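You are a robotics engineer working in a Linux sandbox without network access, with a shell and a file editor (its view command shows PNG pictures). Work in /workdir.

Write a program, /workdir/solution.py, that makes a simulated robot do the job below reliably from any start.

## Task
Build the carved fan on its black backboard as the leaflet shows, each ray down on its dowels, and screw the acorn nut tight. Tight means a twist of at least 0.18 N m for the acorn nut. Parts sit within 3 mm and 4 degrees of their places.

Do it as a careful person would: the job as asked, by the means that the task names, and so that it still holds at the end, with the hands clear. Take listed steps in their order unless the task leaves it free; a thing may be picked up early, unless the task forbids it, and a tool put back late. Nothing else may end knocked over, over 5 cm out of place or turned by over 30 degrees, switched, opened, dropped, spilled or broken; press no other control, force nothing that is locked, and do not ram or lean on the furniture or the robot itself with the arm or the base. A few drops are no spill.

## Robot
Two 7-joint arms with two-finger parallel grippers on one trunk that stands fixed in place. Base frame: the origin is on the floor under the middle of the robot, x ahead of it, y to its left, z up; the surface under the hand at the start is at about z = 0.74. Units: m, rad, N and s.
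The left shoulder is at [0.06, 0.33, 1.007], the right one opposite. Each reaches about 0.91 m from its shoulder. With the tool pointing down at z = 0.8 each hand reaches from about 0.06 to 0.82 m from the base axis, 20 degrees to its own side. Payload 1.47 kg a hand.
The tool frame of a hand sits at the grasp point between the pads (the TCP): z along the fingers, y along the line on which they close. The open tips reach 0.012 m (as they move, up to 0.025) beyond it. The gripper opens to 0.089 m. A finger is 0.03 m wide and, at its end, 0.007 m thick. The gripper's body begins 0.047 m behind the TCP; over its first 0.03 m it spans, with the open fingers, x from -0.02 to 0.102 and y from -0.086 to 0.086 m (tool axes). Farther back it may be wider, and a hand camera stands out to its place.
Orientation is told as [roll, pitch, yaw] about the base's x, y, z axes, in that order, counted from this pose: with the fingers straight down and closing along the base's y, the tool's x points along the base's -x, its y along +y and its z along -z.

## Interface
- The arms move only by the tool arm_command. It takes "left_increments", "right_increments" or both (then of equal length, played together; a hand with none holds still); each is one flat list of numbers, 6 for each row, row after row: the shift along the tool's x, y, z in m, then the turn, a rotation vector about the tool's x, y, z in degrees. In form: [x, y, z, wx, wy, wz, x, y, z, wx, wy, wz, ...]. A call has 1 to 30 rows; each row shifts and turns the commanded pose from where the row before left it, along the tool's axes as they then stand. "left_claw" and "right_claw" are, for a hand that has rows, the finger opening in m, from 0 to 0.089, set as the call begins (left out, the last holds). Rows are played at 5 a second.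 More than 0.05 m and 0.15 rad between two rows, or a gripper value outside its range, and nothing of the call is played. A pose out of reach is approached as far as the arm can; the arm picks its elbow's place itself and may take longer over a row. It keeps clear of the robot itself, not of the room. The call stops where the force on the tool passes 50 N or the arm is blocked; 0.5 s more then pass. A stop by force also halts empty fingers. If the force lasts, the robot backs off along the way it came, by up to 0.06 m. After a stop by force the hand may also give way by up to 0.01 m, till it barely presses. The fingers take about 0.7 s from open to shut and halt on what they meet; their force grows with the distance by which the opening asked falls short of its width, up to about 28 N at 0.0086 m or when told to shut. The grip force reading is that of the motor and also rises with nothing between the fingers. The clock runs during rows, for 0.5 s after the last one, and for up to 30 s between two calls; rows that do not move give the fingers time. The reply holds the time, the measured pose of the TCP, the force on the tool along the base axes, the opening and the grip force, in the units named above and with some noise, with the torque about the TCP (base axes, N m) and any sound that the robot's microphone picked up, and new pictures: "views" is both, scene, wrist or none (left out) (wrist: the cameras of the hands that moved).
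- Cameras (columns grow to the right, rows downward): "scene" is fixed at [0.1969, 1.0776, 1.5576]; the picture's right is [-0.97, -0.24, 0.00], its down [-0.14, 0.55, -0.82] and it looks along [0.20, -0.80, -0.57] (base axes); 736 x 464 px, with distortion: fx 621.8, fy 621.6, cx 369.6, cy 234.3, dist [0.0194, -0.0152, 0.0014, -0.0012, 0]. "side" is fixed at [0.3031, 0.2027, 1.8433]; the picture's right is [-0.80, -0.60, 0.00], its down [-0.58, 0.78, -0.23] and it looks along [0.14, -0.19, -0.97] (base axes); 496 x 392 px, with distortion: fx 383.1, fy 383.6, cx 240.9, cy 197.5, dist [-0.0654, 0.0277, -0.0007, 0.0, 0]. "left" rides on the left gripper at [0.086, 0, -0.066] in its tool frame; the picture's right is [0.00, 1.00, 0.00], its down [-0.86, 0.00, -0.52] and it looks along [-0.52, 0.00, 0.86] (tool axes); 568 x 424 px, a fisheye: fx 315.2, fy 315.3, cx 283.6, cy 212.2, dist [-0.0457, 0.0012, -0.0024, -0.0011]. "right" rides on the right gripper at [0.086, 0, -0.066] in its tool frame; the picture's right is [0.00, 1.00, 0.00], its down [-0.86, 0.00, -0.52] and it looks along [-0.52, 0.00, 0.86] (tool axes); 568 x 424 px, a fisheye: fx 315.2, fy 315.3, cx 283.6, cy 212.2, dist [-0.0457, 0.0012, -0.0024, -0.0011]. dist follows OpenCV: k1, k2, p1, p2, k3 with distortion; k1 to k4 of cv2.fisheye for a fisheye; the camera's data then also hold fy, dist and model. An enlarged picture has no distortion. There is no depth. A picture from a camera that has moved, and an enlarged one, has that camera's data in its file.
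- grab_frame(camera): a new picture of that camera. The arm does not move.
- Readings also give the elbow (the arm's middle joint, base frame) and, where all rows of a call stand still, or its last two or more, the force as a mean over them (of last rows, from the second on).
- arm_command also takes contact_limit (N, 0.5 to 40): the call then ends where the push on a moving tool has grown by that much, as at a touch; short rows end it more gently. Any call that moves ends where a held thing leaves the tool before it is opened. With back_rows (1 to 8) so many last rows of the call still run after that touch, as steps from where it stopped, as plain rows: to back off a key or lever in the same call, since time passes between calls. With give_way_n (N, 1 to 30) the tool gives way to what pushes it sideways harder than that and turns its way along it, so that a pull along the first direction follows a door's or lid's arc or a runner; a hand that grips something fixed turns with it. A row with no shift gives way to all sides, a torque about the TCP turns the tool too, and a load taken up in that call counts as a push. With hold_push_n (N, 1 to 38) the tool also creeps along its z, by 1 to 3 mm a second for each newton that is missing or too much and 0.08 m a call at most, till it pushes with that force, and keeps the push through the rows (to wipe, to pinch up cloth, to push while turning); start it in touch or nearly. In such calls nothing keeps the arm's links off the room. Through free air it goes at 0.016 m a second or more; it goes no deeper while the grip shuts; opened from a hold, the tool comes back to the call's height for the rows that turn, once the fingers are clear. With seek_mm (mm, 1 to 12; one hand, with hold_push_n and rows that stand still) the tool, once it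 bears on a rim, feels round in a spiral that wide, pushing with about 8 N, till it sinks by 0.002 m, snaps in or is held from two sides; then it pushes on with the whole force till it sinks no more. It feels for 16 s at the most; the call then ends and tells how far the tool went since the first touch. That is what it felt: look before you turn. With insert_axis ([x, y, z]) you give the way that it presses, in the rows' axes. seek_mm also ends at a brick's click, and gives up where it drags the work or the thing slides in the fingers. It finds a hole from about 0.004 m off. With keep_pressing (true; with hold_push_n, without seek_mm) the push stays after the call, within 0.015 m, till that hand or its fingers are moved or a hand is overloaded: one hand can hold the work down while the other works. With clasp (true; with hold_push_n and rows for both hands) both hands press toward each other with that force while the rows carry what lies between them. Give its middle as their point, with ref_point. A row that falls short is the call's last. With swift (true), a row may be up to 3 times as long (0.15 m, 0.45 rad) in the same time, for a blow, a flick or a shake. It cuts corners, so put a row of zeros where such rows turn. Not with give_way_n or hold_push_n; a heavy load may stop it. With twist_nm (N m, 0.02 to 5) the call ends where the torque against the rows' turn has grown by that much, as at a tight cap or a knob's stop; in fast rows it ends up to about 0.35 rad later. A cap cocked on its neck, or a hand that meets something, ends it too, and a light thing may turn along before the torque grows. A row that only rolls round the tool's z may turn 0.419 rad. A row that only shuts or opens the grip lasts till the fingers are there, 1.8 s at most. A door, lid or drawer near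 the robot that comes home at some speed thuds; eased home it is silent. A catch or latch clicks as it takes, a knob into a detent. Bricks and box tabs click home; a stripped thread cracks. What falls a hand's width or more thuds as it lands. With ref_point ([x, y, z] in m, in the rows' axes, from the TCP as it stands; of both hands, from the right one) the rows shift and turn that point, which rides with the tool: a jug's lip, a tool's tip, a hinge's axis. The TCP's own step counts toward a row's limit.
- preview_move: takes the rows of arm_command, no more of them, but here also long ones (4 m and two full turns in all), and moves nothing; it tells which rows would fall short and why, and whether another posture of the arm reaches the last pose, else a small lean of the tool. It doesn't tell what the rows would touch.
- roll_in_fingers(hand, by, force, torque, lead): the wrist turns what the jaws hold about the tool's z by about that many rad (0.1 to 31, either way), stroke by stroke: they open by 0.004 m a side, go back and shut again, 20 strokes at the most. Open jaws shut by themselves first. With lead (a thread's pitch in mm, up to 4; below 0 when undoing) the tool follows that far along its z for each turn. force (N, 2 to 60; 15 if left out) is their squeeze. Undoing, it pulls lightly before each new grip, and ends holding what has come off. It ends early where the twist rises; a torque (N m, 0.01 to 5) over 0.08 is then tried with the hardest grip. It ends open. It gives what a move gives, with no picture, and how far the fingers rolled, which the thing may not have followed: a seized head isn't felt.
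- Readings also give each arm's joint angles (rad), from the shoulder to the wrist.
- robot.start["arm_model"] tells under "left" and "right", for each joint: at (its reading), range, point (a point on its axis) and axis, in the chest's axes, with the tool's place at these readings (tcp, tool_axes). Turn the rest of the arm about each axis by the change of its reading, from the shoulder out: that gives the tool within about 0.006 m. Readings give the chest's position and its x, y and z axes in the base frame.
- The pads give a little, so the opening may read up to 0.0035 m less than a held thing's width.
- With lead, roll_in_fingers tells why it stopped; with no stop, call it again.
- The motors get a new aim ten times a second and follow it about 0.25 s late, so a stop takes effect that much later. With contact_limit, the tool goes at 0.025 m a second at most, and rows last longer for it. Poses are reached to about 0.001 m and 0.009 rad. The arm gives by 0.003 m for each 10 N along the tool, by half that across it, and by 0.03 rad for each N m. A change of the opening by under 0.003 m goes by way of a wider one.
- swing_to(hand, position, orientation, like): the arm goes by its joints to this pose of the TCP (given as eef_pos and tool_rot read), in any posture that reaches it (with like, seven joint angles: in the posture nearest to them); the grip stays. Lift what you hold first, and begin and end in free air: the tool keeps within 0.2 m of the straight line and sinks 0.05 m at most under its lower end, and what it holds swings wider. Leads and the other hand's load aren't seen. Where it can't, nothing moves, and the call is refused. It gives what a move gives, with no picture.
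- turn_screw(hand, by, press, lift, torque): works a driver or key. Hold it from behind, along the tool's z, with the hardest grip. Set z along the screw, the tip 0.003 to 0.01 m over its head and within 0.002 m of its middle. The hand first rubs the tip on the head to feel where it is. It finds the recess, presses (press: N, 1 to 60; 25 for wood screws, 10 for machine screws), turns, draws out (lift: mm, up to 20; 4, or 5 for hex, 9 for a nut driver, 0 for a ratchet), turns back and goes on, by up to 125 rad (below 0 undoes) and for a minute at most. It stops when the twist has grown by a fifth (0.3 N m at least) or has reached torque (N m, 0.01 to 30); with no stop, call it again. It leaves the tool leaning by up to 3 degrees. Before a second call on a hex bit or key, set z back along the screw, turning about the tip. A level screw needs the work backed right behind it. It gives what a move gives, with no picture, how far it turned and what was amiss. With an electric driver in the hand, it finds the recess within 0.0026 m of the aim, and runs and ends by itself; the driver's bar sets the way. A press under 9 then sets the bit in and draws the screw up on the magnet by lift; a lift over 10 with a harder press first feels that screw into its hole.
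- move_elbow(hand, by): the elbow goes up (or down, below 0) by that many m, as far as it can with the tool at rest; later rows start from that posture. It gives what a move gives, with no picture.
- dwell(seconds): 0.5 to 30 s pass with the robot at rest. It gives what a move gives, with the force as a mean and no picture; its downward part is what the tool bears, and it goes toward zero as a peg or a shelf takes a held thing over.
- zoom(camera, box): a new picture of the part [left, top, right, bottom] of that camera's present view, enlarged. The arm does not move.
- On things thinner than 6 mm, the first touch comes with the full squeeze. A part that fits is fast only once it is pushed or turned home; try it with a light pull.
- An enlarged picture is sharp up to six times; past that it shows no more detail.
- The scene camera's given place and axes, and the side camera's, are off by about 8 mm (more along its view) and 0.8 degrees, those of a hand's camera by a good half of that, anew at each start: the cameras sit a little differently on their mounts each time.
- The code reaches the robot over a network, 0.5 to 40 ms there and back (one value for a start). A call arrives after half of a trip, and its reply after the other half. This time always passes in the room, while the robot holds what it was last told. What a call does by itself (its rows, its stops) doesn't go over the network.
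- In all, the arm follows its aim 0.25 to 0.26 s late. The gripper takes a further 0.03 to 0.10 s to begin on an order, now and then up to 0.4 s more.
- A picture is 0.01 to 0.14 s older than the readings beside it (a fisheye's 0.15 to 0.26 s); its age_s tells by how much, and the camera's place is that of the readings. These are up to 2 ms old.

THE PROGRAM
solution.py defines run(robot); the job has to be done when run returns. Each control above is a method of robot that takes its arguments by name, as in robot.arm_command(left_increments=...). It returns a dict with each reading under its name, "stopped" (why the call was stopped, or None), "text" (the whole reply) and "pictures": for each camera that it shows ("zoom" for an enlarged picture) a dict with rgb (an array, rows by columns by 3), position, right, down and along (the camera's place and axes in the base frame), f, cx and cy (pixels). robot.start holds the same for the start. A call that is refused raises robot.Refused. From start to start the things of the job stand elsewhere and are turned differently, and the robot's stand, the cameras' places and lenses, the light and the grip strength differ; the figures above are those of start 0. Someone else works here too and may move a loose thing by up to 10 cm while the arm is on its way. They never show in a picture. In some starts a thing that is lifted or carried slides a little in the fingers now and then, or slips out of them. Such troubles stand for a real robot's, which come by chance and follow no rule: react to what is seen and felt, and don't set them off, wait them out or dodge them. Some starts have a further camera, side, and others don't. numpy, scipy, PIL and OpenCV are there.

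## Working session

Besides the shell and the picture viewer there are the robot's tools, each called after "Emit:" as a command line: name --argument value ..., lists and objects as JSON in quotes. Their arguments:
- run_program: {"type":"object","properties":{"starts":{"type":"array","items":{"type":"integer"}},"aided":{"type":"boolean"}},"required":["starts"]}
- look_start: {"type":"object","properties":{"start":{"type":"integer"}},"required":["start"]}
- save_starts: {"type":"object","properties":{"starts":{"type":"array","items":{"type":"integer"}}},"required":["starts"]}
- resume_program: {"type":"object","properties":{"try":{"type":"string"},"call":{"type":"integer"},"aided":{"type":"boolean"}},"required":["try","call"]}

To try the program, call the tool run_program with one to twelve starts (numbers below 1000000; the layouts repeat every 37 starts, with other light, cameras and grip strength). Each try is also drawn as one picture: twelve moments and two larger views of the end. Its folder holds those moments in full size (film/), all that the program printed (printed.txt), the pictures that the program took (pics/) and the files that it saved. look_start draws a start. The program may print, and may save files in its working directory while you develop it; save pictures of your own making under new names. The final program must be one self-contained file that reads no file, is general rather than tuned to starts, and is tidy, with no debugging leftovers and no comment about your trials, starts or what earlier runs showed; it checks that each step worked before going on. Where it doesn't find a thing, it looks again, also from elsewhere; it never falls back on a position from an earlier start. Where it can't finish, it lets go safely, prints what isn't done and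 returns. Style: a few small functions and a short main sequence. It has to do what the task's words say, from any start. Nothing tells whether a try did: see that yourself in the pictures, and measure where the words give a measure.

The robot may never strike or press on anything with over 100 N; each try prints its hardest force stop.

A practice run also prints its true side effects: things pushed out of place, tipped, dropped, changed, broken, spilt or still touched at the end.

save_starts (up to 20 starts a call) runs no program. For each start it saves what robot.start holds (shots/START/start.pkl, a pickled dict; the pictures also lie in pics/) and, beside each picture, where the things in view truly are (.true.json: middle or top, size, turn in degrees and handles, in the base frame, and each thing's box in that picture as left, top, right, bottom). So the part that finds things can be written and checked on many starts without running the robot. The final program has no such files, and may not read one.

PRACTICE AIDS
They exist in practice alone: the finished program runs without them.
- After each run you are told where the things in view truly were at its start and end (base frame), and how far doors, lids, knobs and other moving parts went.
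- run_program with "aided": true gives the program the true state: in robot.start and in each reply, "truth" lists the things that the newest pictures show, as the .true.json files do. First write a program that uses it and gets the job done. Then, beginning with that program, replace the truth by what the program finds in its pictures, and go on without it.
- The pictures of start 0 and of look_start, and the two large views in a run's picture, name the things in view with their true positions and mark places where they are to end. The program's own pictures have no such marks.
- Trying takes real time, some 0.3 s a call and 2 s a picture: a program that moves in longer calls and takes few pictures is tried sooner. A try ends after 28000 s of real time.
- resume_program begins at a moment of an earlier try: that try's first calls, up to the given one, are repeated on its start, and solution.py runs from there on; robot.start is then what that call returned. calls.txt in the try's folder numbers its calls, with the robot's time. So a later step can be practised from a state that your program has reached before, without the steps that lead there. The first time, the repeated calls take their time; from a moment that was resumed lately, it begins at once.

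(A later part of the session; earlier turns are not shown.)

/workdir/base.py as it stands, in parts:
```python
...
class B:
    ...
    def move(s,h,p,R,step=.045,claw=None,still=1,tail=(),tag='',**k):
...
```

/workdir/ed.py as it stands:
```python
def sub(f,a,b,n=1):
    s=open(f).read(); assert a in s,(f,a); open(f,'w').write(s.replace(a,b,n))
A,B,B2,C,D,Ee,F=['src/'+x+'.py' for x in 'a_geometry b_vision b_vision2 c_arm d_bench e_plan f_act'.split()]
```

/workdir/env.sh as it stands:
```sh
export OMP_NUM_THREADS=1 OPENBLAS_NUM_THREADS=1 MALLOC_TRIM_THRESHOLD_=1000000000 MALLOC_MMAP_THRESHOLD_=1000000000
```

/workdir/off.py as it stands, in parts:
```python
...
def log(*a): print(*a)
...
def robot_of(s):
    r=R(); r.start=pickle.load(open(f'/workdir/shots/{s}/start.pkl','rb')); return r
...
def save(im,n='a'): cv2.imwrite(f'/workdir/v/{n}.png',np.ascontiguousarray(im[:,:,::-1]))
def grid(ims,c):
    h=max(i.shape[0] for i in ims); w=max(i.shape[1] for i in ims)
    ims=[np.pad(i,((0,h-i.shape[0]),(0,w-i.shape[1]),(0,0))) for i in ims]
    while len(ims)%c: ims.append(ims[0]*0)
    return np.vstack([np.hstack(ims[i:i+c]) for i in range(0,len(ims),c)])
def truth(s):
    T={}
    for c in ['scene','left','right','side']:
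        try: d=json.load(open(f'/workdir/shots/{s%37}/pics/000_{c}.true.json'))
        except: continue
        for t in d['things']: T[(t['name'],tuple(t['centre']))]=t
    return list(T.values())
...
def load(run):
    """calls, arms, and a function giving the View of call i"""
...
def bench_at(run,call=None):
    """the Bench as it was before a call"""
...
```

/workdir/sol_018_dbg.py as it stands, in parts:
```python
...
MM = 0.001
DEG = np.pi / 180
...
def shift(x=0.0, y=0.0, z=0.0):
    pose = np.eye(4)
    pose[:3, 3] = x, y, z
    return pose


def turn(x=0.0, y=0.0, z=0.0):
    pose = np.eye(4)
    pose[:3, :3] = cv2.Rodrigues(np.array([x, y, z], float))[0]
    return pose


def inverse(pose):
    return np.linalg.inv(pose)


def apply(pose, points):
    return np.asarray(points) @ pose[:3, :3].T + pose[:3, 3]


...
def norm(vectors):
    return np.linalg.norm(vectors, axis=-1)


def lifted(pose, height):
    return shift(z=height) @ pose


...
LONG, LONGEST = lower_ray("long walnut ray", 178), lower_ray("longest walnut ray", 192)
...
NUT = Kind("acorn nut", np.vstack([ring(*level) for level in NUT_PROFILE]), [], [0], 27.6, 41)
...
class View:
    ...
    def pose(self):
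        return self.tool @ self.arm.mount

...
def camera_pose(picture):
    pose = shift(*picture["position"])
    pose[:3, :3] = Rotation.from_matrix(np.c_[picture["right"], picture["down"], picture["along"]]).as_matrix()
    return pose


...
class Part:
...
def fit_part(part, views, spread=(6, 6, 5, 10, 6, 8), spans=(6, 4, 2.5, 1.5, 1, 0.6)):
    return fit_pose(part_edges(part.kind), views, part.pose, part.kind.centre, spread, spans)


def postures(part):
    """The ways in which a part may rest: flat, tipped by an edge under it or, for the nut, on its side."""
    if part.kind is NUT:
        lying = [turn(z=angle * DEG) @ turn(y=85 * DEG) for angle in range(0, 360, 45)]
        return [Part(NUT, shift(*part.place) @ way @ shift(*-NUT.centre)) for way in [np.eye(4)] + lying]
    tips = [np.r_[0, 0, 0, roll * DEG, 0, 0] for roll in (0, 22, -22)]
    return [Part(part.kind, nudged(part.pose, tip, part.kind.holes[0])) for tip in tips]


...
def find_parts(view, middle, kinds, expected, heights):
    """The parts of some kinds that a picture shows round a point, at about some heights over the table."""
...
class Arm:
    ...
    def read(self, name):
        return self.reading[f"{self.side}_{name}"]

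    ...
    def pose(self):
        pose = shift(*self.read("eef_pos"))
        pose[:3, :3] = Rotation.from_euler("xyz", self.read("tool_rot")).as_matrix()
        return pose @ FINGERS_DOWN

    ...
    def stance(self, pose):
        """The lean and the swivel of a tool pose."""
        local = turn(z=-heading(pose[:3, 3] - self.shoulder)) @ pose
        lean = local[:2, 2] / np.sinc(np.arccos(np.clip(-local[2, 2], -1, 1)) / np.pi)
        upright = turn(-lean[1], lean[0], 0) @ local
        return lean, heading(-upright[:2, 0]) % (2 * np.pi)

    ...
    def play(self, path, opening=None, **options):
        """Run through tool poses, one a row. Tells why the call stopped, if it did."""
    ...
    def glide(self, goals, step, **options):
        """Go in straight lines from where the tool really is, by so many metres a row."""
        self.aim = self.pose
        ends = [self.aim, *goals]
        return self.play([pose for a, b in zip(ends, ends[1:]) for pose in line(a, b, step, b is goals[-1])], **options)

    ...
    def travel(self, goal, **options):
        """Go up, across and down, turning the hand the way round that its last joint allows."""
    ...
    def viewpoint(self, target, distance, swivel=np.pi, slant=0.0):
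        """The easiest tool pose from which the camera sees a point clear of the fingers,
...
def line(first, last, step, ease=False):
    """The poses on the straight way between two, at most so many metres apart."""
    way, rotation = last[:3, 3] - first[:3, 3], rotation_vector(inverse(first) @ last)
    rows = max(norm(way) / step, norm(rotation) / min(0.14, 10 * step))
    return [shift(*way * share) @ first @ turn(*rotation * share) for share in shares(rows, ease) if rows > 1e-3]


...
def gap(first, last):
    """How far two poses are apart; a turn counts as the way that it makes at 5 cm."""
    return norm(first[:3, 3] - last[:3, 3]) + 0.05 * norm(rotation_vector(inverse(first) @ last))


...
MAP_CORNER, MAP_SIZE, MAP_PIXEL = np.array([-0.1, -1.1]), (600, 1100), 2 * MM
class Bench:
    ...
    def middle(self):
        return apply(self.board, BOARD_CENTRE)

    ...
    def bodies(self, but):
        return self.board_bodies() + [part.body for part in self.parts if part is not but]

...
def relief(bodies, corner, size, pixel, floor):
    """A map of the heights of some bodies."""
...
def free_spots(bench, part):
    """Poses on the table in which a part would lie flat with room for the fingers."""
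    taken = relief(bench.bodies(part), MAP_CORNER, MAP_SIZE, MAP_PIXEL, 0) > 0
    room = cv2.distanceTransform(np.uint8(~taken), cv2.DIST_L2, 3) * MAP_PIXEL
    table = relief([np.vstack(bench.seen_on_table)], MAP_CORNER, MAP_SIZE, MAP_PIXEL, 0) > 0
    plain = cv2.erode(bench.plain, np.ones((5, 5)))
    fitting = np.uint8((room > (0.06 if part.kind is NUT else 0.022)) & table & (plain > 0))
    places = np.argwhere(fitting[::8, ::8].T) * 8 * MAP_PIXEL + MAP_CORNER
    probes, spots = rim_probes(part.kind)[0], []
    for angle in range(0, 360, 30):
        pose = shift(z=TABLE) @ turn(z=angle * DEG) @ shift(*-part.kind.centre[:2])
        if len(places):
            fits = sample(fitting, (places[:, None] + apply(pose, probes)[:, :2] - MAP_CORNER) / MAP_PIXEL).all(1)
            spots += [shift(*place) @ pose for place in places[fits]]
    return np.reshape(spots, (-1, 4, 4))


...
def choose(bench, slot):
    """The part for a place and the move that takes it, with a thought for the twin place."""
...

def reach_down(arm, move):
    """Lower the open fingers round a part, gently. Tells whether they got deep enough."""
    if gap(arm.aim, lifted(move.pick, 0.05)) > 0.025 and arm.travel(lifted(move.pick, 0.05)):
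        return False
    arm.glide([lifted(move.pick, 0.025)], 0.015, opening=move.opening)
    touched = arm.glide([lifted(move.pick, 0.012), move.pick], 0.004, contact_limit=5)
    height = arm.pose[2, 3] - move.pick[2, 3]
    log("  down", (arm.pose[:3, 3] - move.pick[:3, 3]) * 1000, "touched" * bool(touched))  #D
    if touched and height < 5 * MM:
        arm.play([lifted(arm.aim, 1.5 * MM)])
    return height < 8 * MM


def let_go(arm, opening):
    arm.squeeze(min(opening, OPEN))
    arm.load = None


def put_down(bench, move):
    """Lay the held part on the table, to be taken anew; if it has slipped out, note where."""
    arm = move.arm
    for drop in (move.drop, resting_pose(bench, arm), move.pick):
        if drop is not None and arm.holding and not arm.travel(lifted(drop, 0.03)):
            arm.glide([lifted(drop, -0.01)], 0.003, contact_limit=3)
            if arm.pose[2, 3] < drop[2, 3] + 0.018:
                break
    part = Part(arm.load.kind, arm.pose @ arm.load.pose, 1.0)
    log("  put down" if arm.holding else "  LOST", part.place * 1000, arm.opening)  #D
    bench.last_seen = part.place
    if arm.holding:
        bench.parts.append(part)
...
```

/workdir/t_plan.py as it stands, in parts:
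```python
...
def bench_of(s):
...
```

View /workdir/runs/018_start35/film.png

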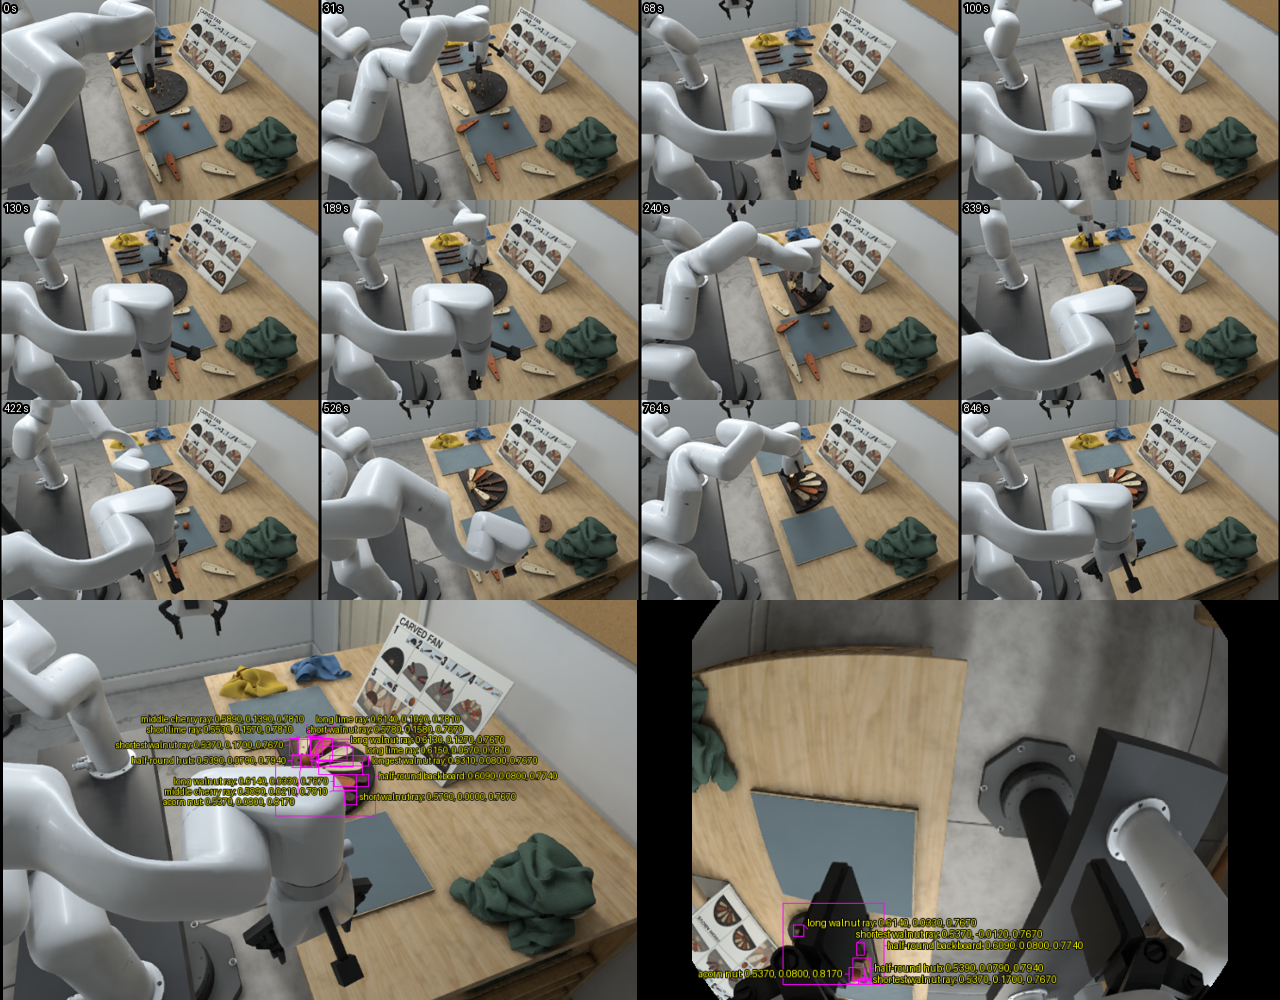

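```bash
cd /workdir && . env.sh; sed -n '/take acorn/,$p' runs/018_start7/log.txt | cut -c1-170 | sed "s/  */ /g; s/'hand': '[a-z]*', //; s/'lead': 1.0, //" | tail -16; python - <<'E'
exec(open('off.py').read())
def pic(run,i,sz=500):
    C,arms,view,_=load(run); v=view(i); im=(np.clip(v.rgb,0,255)/255)**.7*255
    return cv2.resize(im.astype(np.uint8),(sz,sz))
def zooms(run,a,b): 
    C=load(run)[0]; return [i for i in range(a,b+1) if C[i][0]=='zoom']
z7=zooms('018_start7',82,108); z30=zooms('018_start30',293,302); print(z7,z30)
save(grid([pic('018_start7',i) for i in (z7[0],z7[1],z7[5],z7[-1])]+[pic('018_start30',i) for i in z30[:2]],3))
E
```

```text
#322 lowered [-1. 0.4 8. ] [-0. 0.2 0.2] [0.9, 0.0, 0.8] [0.0, 0.02, 0.01]
#323 * roll_in_fingers {'by': 6, 'torque': 0.27} None {'t': 679.0, 'fingers rolled': 6.004, 'strokes': 3}
#324 inspect 0.95 1.00 board 0.87 178 [1. 5.8] [ 0.1 -0.2 0.2 -0. 0.1 -0.2]
#324 tool [-0.6 -0.1 37.7] 30.128 [-0.1 -0.1] board [568.1 -68.9 759.3] -0.493
#326 * roll_in_fingers {'by': 15, 'torque': 0.27} None {'t': 739.6, 'fingers rolled': 14.992, 'strokes': 6}
#327 inspect 0.97 1.00 board 0.90 182 [0.8 2.9] [-0.5 0.1 0.6 0. 0.2 0.2]
#327 tool [ 0.3 0.1 35.5] 30.128 [0.3 0.6] board [567.6 -69.1 759.3] -0.272
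#329 * roll_in_fingers {'by': 12, 'torque': 0.27} None {'t': 789.6, 'fingers rolled': 12.008, 'strokes': 5}
#330 inspect 0.95 1.00 board 0.88 179 [0.9 1.2] [ 0.1 -0.2 0.3 -0.1 0. -0.1]
#330 tool [ 0.1 0. 31.9] 30.128 [-0.8 -0.3] board [567.8 -69.2 759.3] -0.386
#332 * roll_in_fingers {'by': 6, 'torque': 0.27} None {'t': 818.4, 'fingers rolled': 6.004, 'strokes': 3}
#333 inspect 0.97 1.00 board 0.96 181 [0.5 0. ] [ 0. 0.3 0.3 -0.1 0.2 0. ]
#333 tool [-0.3 -0.7 29.1] 30.128 [-0.2 -0.4] board [567.8 -68.9 759.3] -0.386
#335 * roll_in_fingers {'by': 4, 'torque': 0.26} the twist at the wrist rose to the torque asked for {'t': 833.3, 'fingers rolled': 0.541, '
#336 inspect 0.97 1.00 board 0.92 162 [1. 0.4] [ 0.2 0.5 -0.2 -0. 0.2 0.2]
#336 tool [-0.4 -0.9 31.1] 30.128 [ 0.2 -0.1] board [568. -68.7 759.3] -0.200
[82, 84, 86, 91, 93, 100, 102, 107] [296, 302]
```

View /workdir/v/a.png

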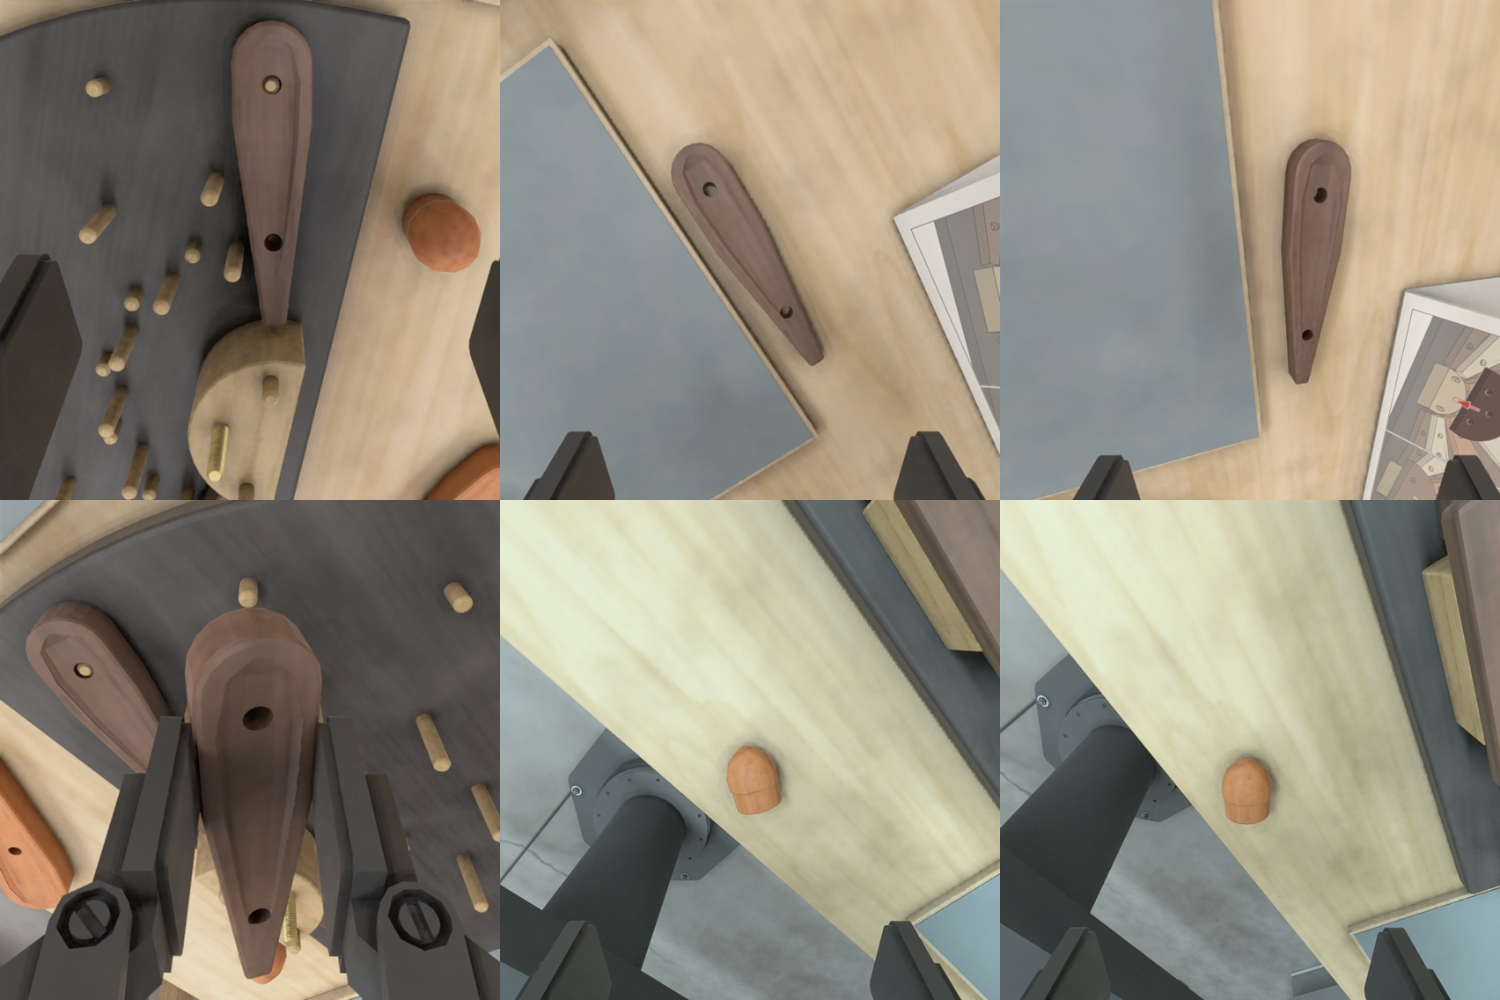

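```bash
cd /workdir && . env.sh; python - <<'E'
exec(open('off.py').read())
for call in (296,302):
    b,C,view=bench_at('018_start30',call); v=view(call)
    n=[p for p in b.parts if p.kind is NUT][0]; print(n.pose[:3,2],n.place*1000)
    for p in postures(n)+[n]:
        f=fit_part(p,[v],spans=(6,4,2.5,1.5,1)); print('  %.2f %d'%(f.outline,f.count),f.pose[:3,2],apply(f.pose,NUT.centre)*1000)
    print([ (p.place*1000,p.merit) for p in find_parts(v,n.place,[NUT],[n],(0.006,))], n in b.parts)
E
```

```text
[0.01 0.   1.  ] [410.63  66.85 752.51]
  0.58 54 [-0.04 -0.04  1.  ] [409.98  67.37 754.54]
  0.42 45 [0.97 0.23 0.11] [411.55  69.08 757.16]
  0.76 81 [0.54 0.83 0.1 ] [411.95  68.75 756.11]
  0.69 74 [0.23 0.97 0.06] [412.48  68.68 756.8 ]
  0.43 46 [-0.65  0.76  0.06] [409.74  68.14 746.77]
  0.55 60 [-1.    0.01  0.1 ] [410.62  68.04 746.97]
  0.55 60 [-0.6  -0.8   0.04] [408.62  63.9  756.63]
  0.45 49 [-0.06 -1.    0.04] [410.91  65.48 759.56]
  0.52 56 [ 0.59 -0.81 -0.03] [410.59  65.02 742.24]
  0.60 56 [-0.04 -0.02  1.  ] [410.04  67.52 754.3 ]
[] True
[0.51 0.86 0.04] [411.33  66.81 753.51]
  0.56 51 [0.02 0.27 0.96] [409.7   66.9  748.94]
  0.39 42 [0.98 0.15 0.09] [411.88  68.1  752.01]
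  0.70 73 [0.58 0.8  0.12] [413.54  71.03 760.15]
  0.66 70 [0.16 0.98 0.08] [410.41  67.75 753.32]
  0.51 55 [-0.76  0.65  0.05] [409.04  65.73 745.8 ]
  0.57 62 [-0.99  0.06  0.1 ] [410.24  66.57 746.68]
  0.50 54 [-0.69 -0.73  0.04] [409.97  66.57 762.74]
  0.51 56 [ 0.04 -0.99  0.11] [412.48  63.65 754.49]
  0.54 59 [ 0.76 -0.64  0.09] [411.64  67.77 748.67]
  0.97 103 [0.49 0.87 0.  ] [410.09  67.64 753.18]
[] True
```

```bash
cd /workdir && python - <<'E'
exec(open('ed.py').read())
sub(B2,'''        lying = [turn(z=angle * DEG) @ turn(y=85 * DEG) for angle in range(0, 360, 45)]
        return [Part(NUT, shift(*part.place) @ way @ shift(*-NUT.centre)) for way in [np.eye(4)] + lying]
''','''        lying = [turn(z=angle * DEG) @ turn(y=88 * DEG) for angle in range(0, 360, 20)]
        return [part] + [Part(NUT, shift(*part.place) @ way @ shift(*-NUT.centre)) for way in [np.eye(4)] + lying]
''')
sub(Ee,'''    taken = relief(bench.bodies(part), MAP_CORNER, MAP_SIZE, MAP_PIXEL, 0) > 0
    room = cv2.distanceTransform(np.uint8(~taken), cv2.DIST_L2, 3) * MAP_PIXEL
    table = relief([np.vstack(bench.seen_on_table)], MAP_CORNER, MAP_SIZE, MAP_PIXEL, 0) > 0
    plain = cv2.erode(bench.plain, np.ones((5, 5)))
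    fitting = np.uint8((room > (0.06 if part.kind is NUT else 0.022)) & table & (plain > 0))
''','''    def covered(bodies):
        return relief(bodies, MAP_CORNER, MAP_SIZE, MAP_PIXEL, 0) > 0

    def room(free):
        return cv2.distanceTransform(np.uint8(free), cv2.DIST_L2, 3) * MAP_PIXEL

    from_parts, from_edges = (0.06, 0.035) if part.kind is NUT else (0.022, 0.008)
    fitting = np.uint8((room(~covered(bench.bodies(part))) > from_parts) & (room(bench.plain) > from_edges)
                       & covered([np.vstack(bench.seen_on_table)]))
''')
s=open(F).read(); a,b=s.index('def reach_down'),s.index('def let_go')
s=s[:a]+'''def reach_down(arm, move):
    """Lower the open fingers round a part, gently. Tells whether they got deep enough."""
    if gap(arm.aim, lifted(move.pick, 0.05)) > 0.025 and arm.travel(lifted(move.pick, 0.05)):
        return False
    arm.glide([lifted(move.pick, 0.025)], 0.015, opening=move.opening)
    unloaded = np.array(arm.read("wrist_torque"))
    touched = arm.glide([lifted(move.pick, 0.012), move.pick], 0.004, contact_limit=5)
    log("  down", (arm.pose[:3, 3] - move.pick[:3, 3]) * 1000, "touched" * bool(touched))  #D
    if touched and 4.5 * MM < (arm.pose - move.pick)[2, 3] < 9.5 * MM:
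        step_off(arm, move, unloaded)
        touched = arm.glide([move.pick], 0.002, contact_limit=5)
        log("  down again", (arm.pose[:3, 3] - move.pick[:3, 3]) * 1000, "touched" * bool(touched))  #D
    deep = (arm.pose - move.pick)[2, 3] < 5.5 * MM
    if touched:
        arm.play([lifted(arm.aim, MM)])
    return deep


def step_off(arm, move, unloaded):
    """One finger stands on an edge beside the part: feel which, and shove the part away from the edge with it."""
    height = (arm.pose - move.pick)[2, 3]
    arm.play([lifted(arm.aim, -2 * MM)] * 3)
    across = arm.aim[:3, 1] * [1, 1, 0]
    side = np.sign((arm.read("wrist_torque") - unloaded) @ np.cross(across, [0, 0, 1]))
    log("  step off", across * side, (arm.read("wrist_torque") - unloaded) @ np.cross(across, [0, 0, 1]), arm.read("wrist_force"))  #D
    move.pick = shift(*-0.014 * side * across) @ move.pick
    arm.play(line(lifted(arm.aim, MM), lifted(move.pick, height - MM), 0.002), contact_limit=8)


'''+s[b:]
open(F,'w').write(s)
E
. env.sh; python - <<'E'
exec(open('off.py').read())
ims=[]
for run,call in (('018_start30',290),('018_start2',48),('018_start10',285),('018_start7',60)):
    b,C,view=bench_at(run,call); im=np.dstack([b.plain*120]*3).astype(np.uint8)
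    im[relief(b.bodies(None),MAP_CORNER,MAP_SIZE,MAP_PIXEL,0)>0]=(200,80,0)
    for k,c in ((LONG,(0,255,0)),(NUT,(80,80,255))):
        sp=free_spots(b,Part(k,np.eye(4))); print(run,k.name,len(sp))
        for p in sp: cv2.circle(im,np.int32((apply(p,k.centre)[:2]-MAP_CORNER)/MAP_PIXEL),2 if k is LONG else 1,c,-1)
    ims.append(im[200:1000,100:500])
save(grid(ims,4))
E
```

```text
018_start30 long walnut ray 555
018_start30 acorn nut 572
018_start2 long walnut ray 49
018_start2 acorn nut 48
018_start10 long walnut ray 406
018_start10 acorn nut 292
018_start7 long walnut ray 62
018_start7 acorn nut 12
```

View /workdir/v/a.png

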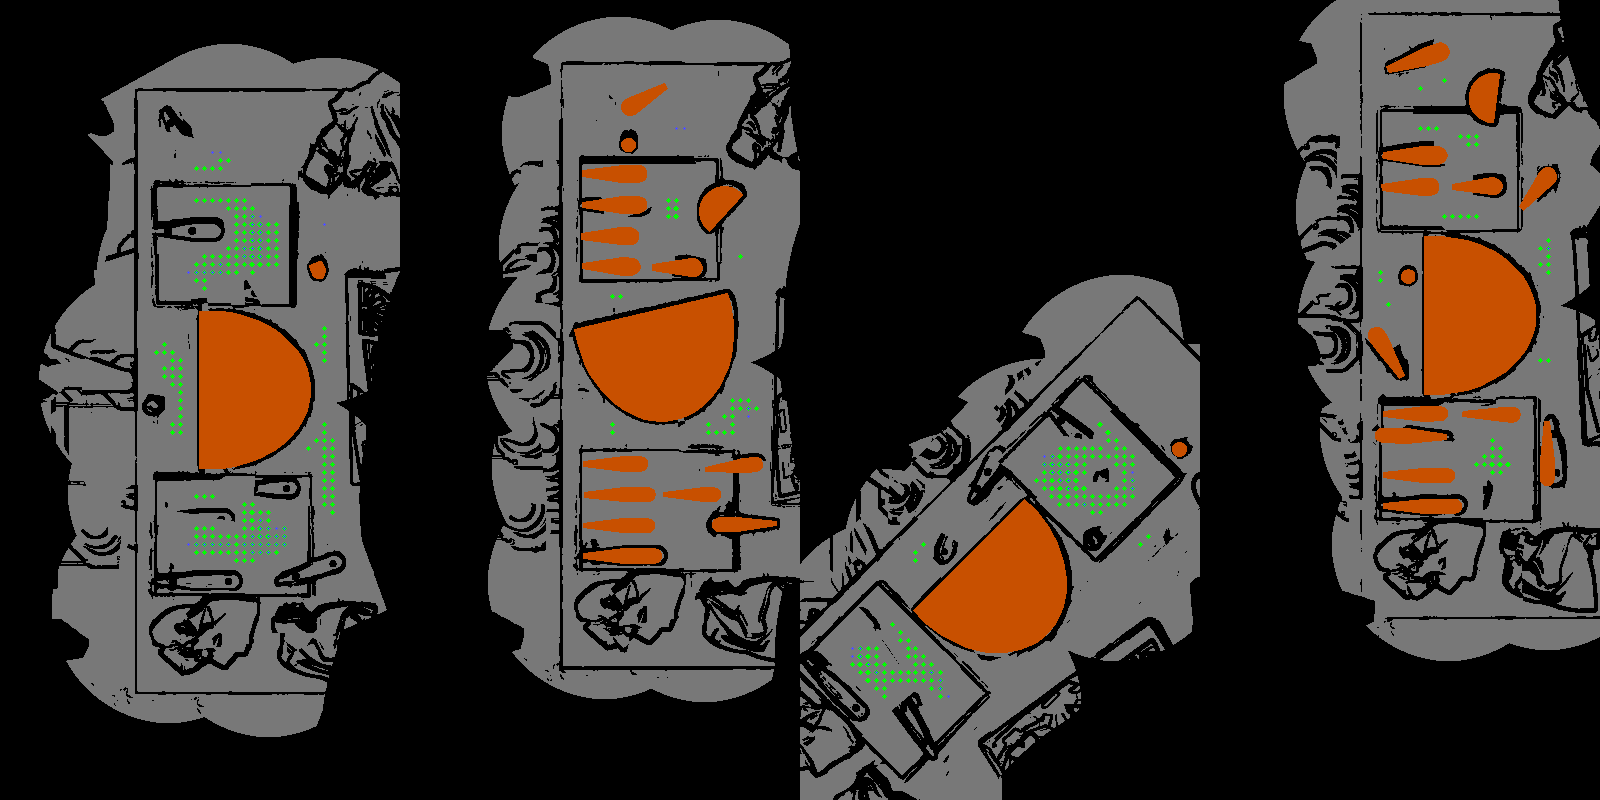

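```bash
cd /workdir && . env.sh; python - <<'E'
import cv2,numpy as np
a=cv2.imread('shots/0/pics/000_scene.png'); b=cv2.imread('shots/0/pics/000_side.png'); l=cv2.imread('shots/0/pics/000_left.png')
print(a.shape,b.shape)
a=cv2.resize(a[60:320,60:340],None,fx=3,fy=3); b=cv2.resize(b,None,fx=2,fy=2)[:780]
cv2.imwrite('v/a.png',np.hstack([a,b]))
E
```

```text
(464, 736, 3) (392, 496, 3)
```

View /workdir/v/a.png

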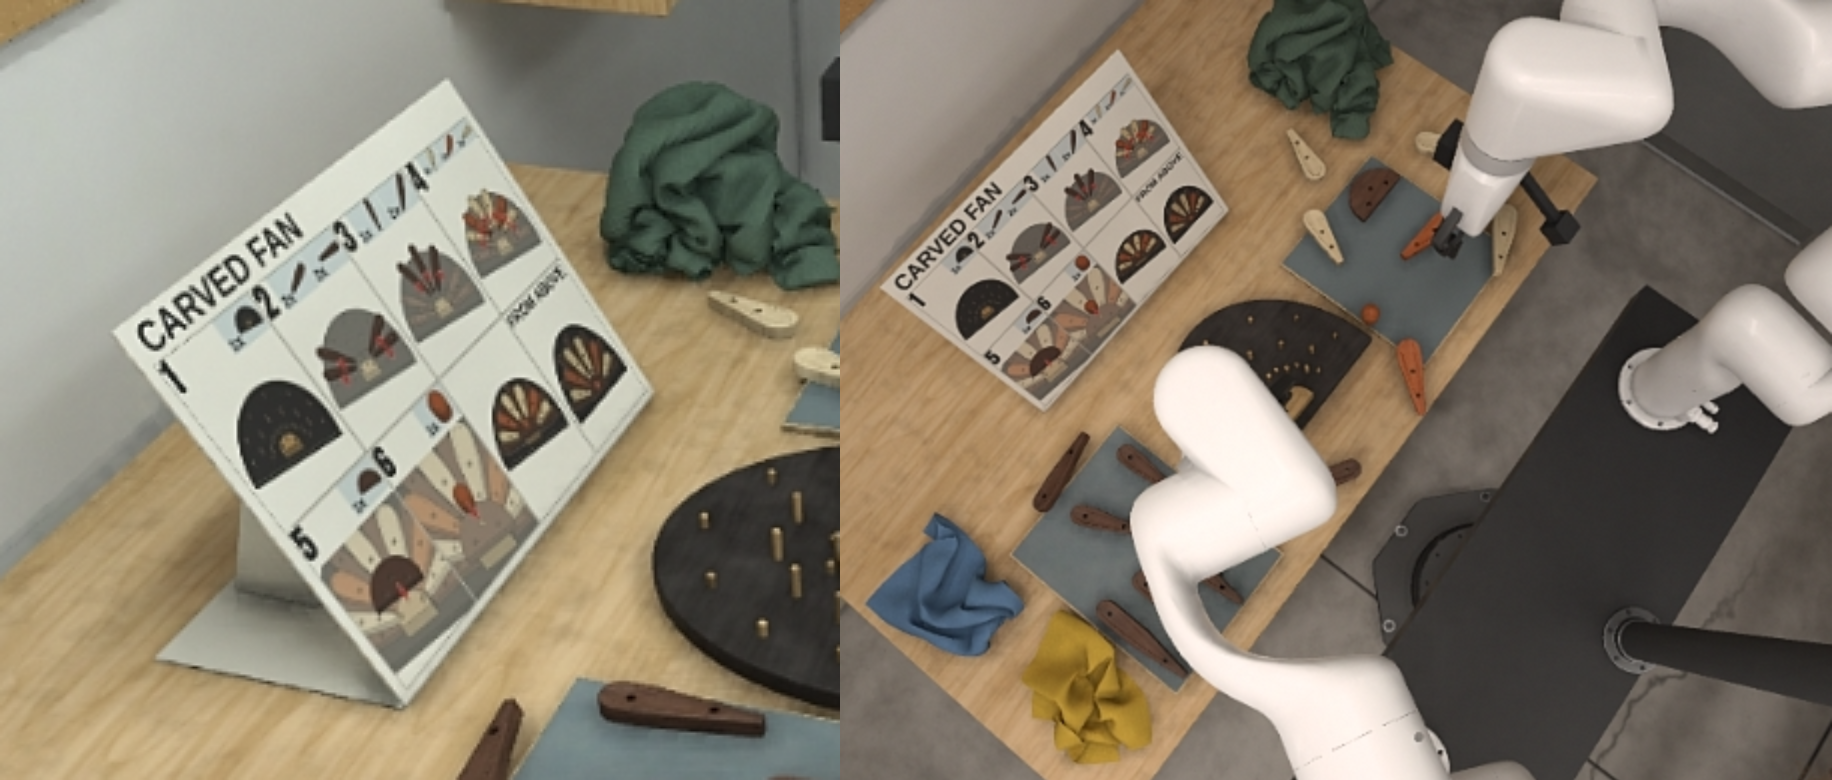

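```bash
cd /workdir && . env.sh; python - <<'E'
exec(open('off.py').read())
P=robot_of(0).start['pictures']
def ray(c,uv):
    p=P[c]; K=np.array([[p['f'],0,p['cx']],[0,p['fy'],p['cy']],[0,0,1]]); x=cv2.undistortPoints(np.array([[uv]],float),K,np.array(p['dist']))[0,0]
    d=camera_pose(p)[:3,:3]@np.r_[x,1]; return np.array(p['position']),d/norm(d)
for a,b in (((110,331),(881,288)),((447,79),(1119,50)),((655,392),(1229,210)),((404,704),(1045,410))):
    R=[ray('scene',(a[0]/3+60,a[1]/3+60)),ray('side',((b[0]-840)/2,b[1]/2))]
    M=sum(np.eye(3)-np.outer(d,d) for o,d in R); print(np.linalg.solve(M,sum((np.eye(3)-np.outer(d,d))@o for o,d in R))*1000)
print(set(t['name'] for t in truth(0)))
E
python - <<'E'
import cv2,numpy as np
ims=[]
for s in range(37):
    im=cv2.imread(f'/workdir/shots/{s}/pics/000_scene.png'); im=cv2.resize(im,(276,174),interpolation=cv2.INTER_AREA); cv2.putText(im,str(s),(3,18),0,.6,(0,0,255),2); ims.append(im)
ims+=[ims[0]*0]*5
cv2.imwrite('/workdir/v/a.png',np.vstack([np.hstack(ims[i:i+7]) for i in range(0,42,7)]))
E
```

```text
[ 905.23  250.47 1021.56]
[ 887.58 -156.84 1024.41]
[ 741.51 -151.02  771.53]
[760.83 253.95 766.12]
{'long lime ray', 'half-round hub', 'longest walnut ray', 'short walnut ray', 'shortest walnut ray', 'long walnut ray', 'half-round backboard', 'acorn nut', 'middle cherry ray', 'short lime ray'}
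```

View /workdir/v/a.png

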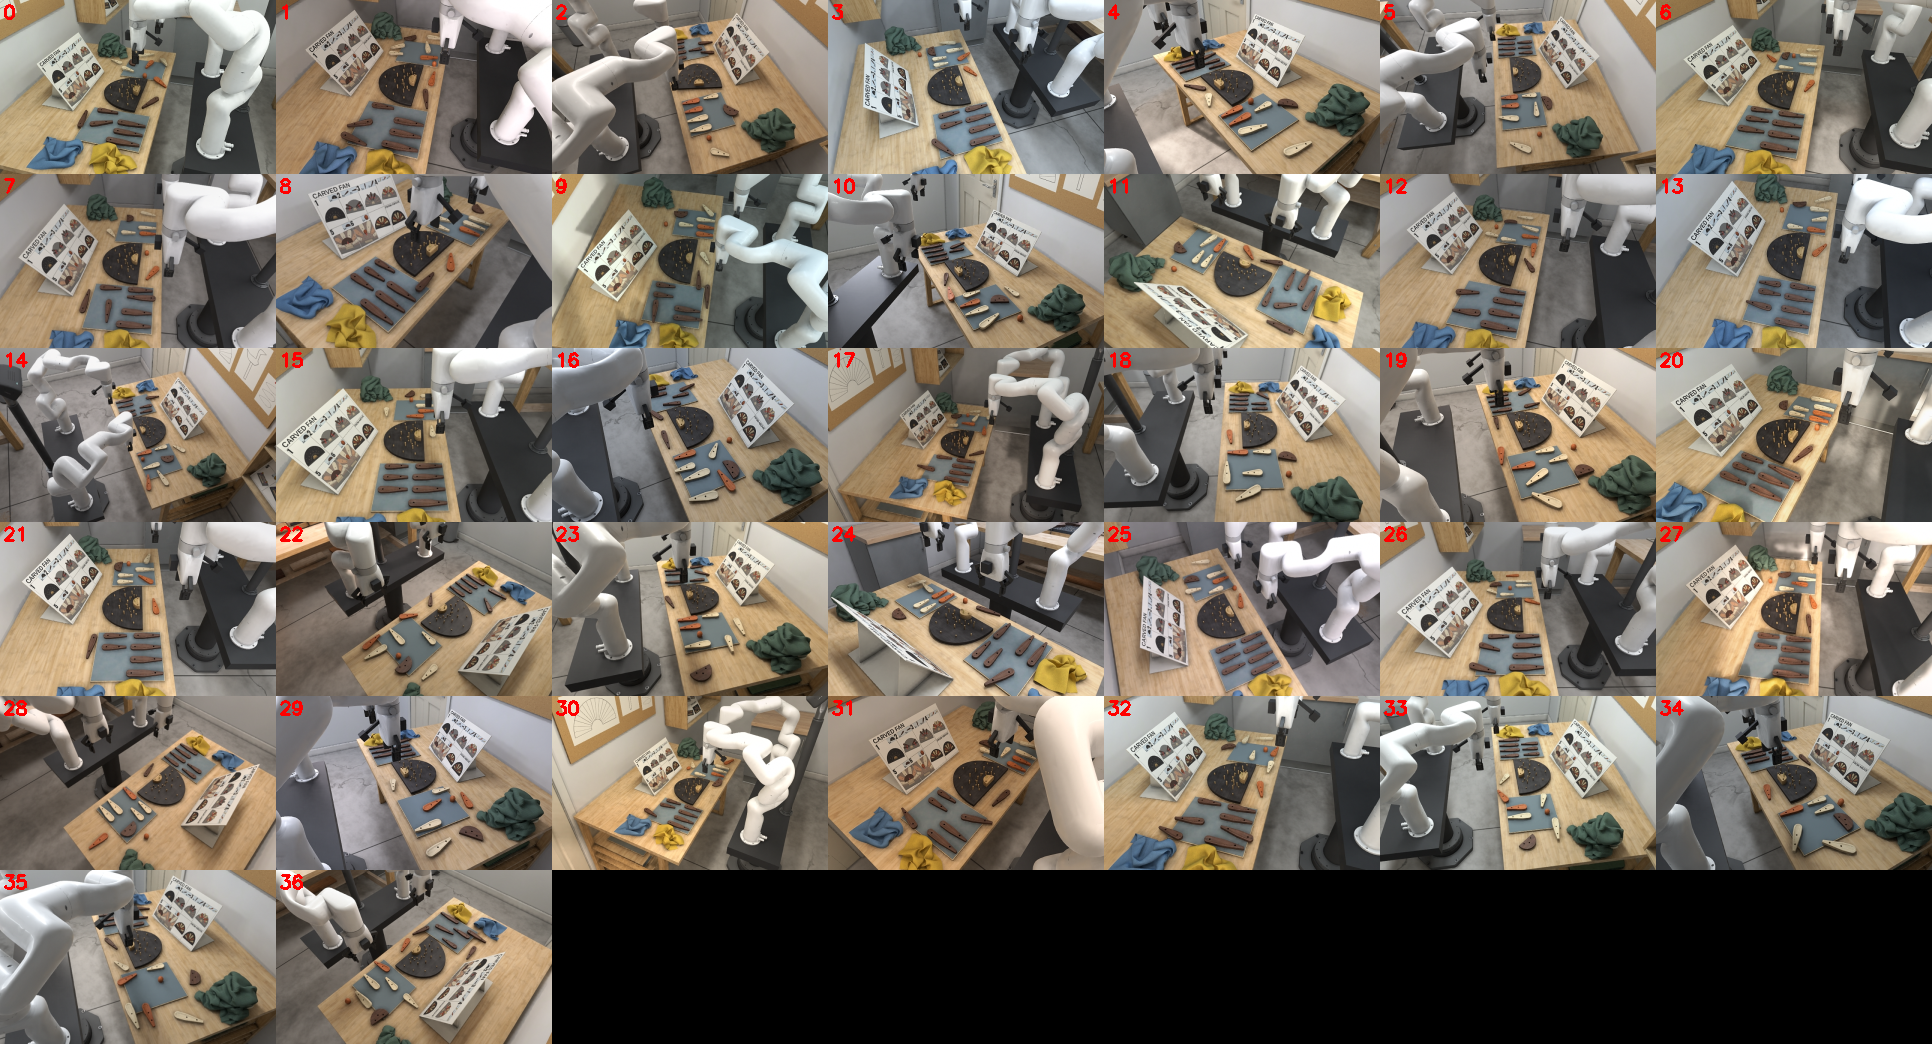

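```bash
cd /workdir && . env.sh; cat t_plan.py
```

```text
from off import *
KINDS=PLATES+[NUT]
def bench_of(s):
    b=Bench(robot_of(s)); b.ready=b.arms
    for t in truth(s):
        if 'board' in t['name']: b.board=shift(*t['centre'][:2],.758)@turn(z=(t['yaw']+90)*DEG)@shift(-.0915); continue
        k=[k for k in KINDS if k.name==t['name'] or (k is HUB and 'hub' in t['name'])][0]
        p=shift(*t['centre'])@turn(z=(t['yaw']+90*(k is HUB))*DEG)@(turn(y=t['tilt']*DEG) if k is NUT else np.eye(4))@shift(*-k.centre)
        b.parts.append(Part(k,p))
    b.plain[:]=1; b.seen_on_table=b.bodies(None)
    return b
if __name__=='__main__':
  for s in map(int,sys.argv[1:]):
    b=bench_of(s); out=[]; t0=time.time()
    for step in b.steps:
        for slot in step:
            o=[(plan_move(b,p,slot,b.arms),p) for p in b.parts if p.kind is slot.kind]
            if all(m is None for m,p in o): out.append('!!'+slot.kind.name); b.parts.remove(o[0][1]); slot.filled=True; continue
            m,p=min([x for x in o if x[0]],key=lambda x:x[0].cost)
            g=inverse(m.held); pitch=np.arcsin(g[2,0])/DEG
            out.append('%s%s%.0f%s/%.1f'%(m.arm.side[0],'f' if g[0,0]<-.1 else '',pitch,'S' if m.drop is not None else '',m.cost))
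            b.parts.remove(p); slot.filled=True
    print(s,' '.join(out),'%.0fs'%(time.time()-t0),flush=True)
```

```bash
cd /workdir && . env.sh; cat > t_leaf.py <<'E'
from t_plan import *
HAND=np.array(list(itertools.product((-.025,.105),(-.025,.025),(-.047,-.09)))+list(itertools.product((-.025,.025),(-.086,.086),(-.047,-.077)))+list(itertools.product((-.015,.015),(-.03,.03),[.02])))
def clearance(s,b,tool):
    f=shift(*b.middle[:2])@turn(z=45*DEG*(s%37==10))@shift(.0115)
    if s%37==2: f=shift(.609,.03)
    p=apply(inverse(f)@tool,HAND); n=np.array([-.867,0,.498]); u=np.array([.498,0,.867]); q=p-[.192,.02,.769]
    d=q@n; out=np.hypot(np.maximum(abs(q[:,1])-.205,0),np.maximum(abs(q@u-.146)-.146,0))
    return np.where(out>0,np.hypot(np.maximum(d,0),out),d).min()
if __name__=='__main__':
  for s in map(int,sys.argv[1:]):
    b=bench_of(s); out=[]
    for slot in b.slots:
        p,m=choose(b,slot)
        if m is None: out.append('!!'+slot.kind.name)
        else:
            c=clearance(s,b,m.pick); v=m.arm.viewpoint(p.place,.2,m.arm.stance(m.pick)[1]); cv=clearance(s,b,v) if v is not None else -1
            if min(c,cv)<.035: out.append('%s pick %.0f view %.0f'%(slot.kind.name,c*1000,cv*1000))
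            if m.drop is not None: out.append('S%.1f drop %.0f'%(m.cost,1000*clearance(s,b,m.drop)))
        b.parts.remove(p); slot.filled=True
    print(s,' | '.join(out),flush=True)
E
(python t_leaf.py $(seq 0 18) > /tmp/l1 & python t_leaf.py $(seq 19 36) > /tmp/l2; wait); cat /tmp/l1 /tmp/l2 | awk 'NF>1'
```

```text
2 shortest walnut ray pick 12 view 172 | S2.9 drop 77 | shortest walnut ray pick -6 view 98
3 S3.3 drop 286 | S3.6 drop 325
6 S5.5 drop 309 | S2.7 drop 276
9 S3.4 drop 308
10 S3.9 drop 85
12 short lime ray pick 34 view 135 | S3.4 drop 287 | S3.3 drop 308
13 S3.2 drop 307
16 acorn nut pick 21 view 138 | S2.9 drop 306
17 S3.3 drop 302 | S3.4 drop 289 | S3.2 drop 301
18 hub pick 32 view 125 | S2.9 drop 84
19 acorn nut pick 0 view 116 | S2.9 drop 312
20 S3.6 drop 264 | S5.4 drop 310
21 short walnut ray pick 14 view 106
22 shortest walnut ray pick 33 view 168
24 hub pick 34 view 135
26 S3.4 drop 289
27 S2.9 drop 306
28 S2.9 drop 306
30 S6.6 drop 90
31 short lime ray pick 19 view 180
32 S3.3 drop 286 | S2.7 drop 276
34 short walnut ray pick 5 view 86 | acorn nut pick 35 view 158 | S3.1 drop 320
36 shortest walnut ray pick 26 view 59
```

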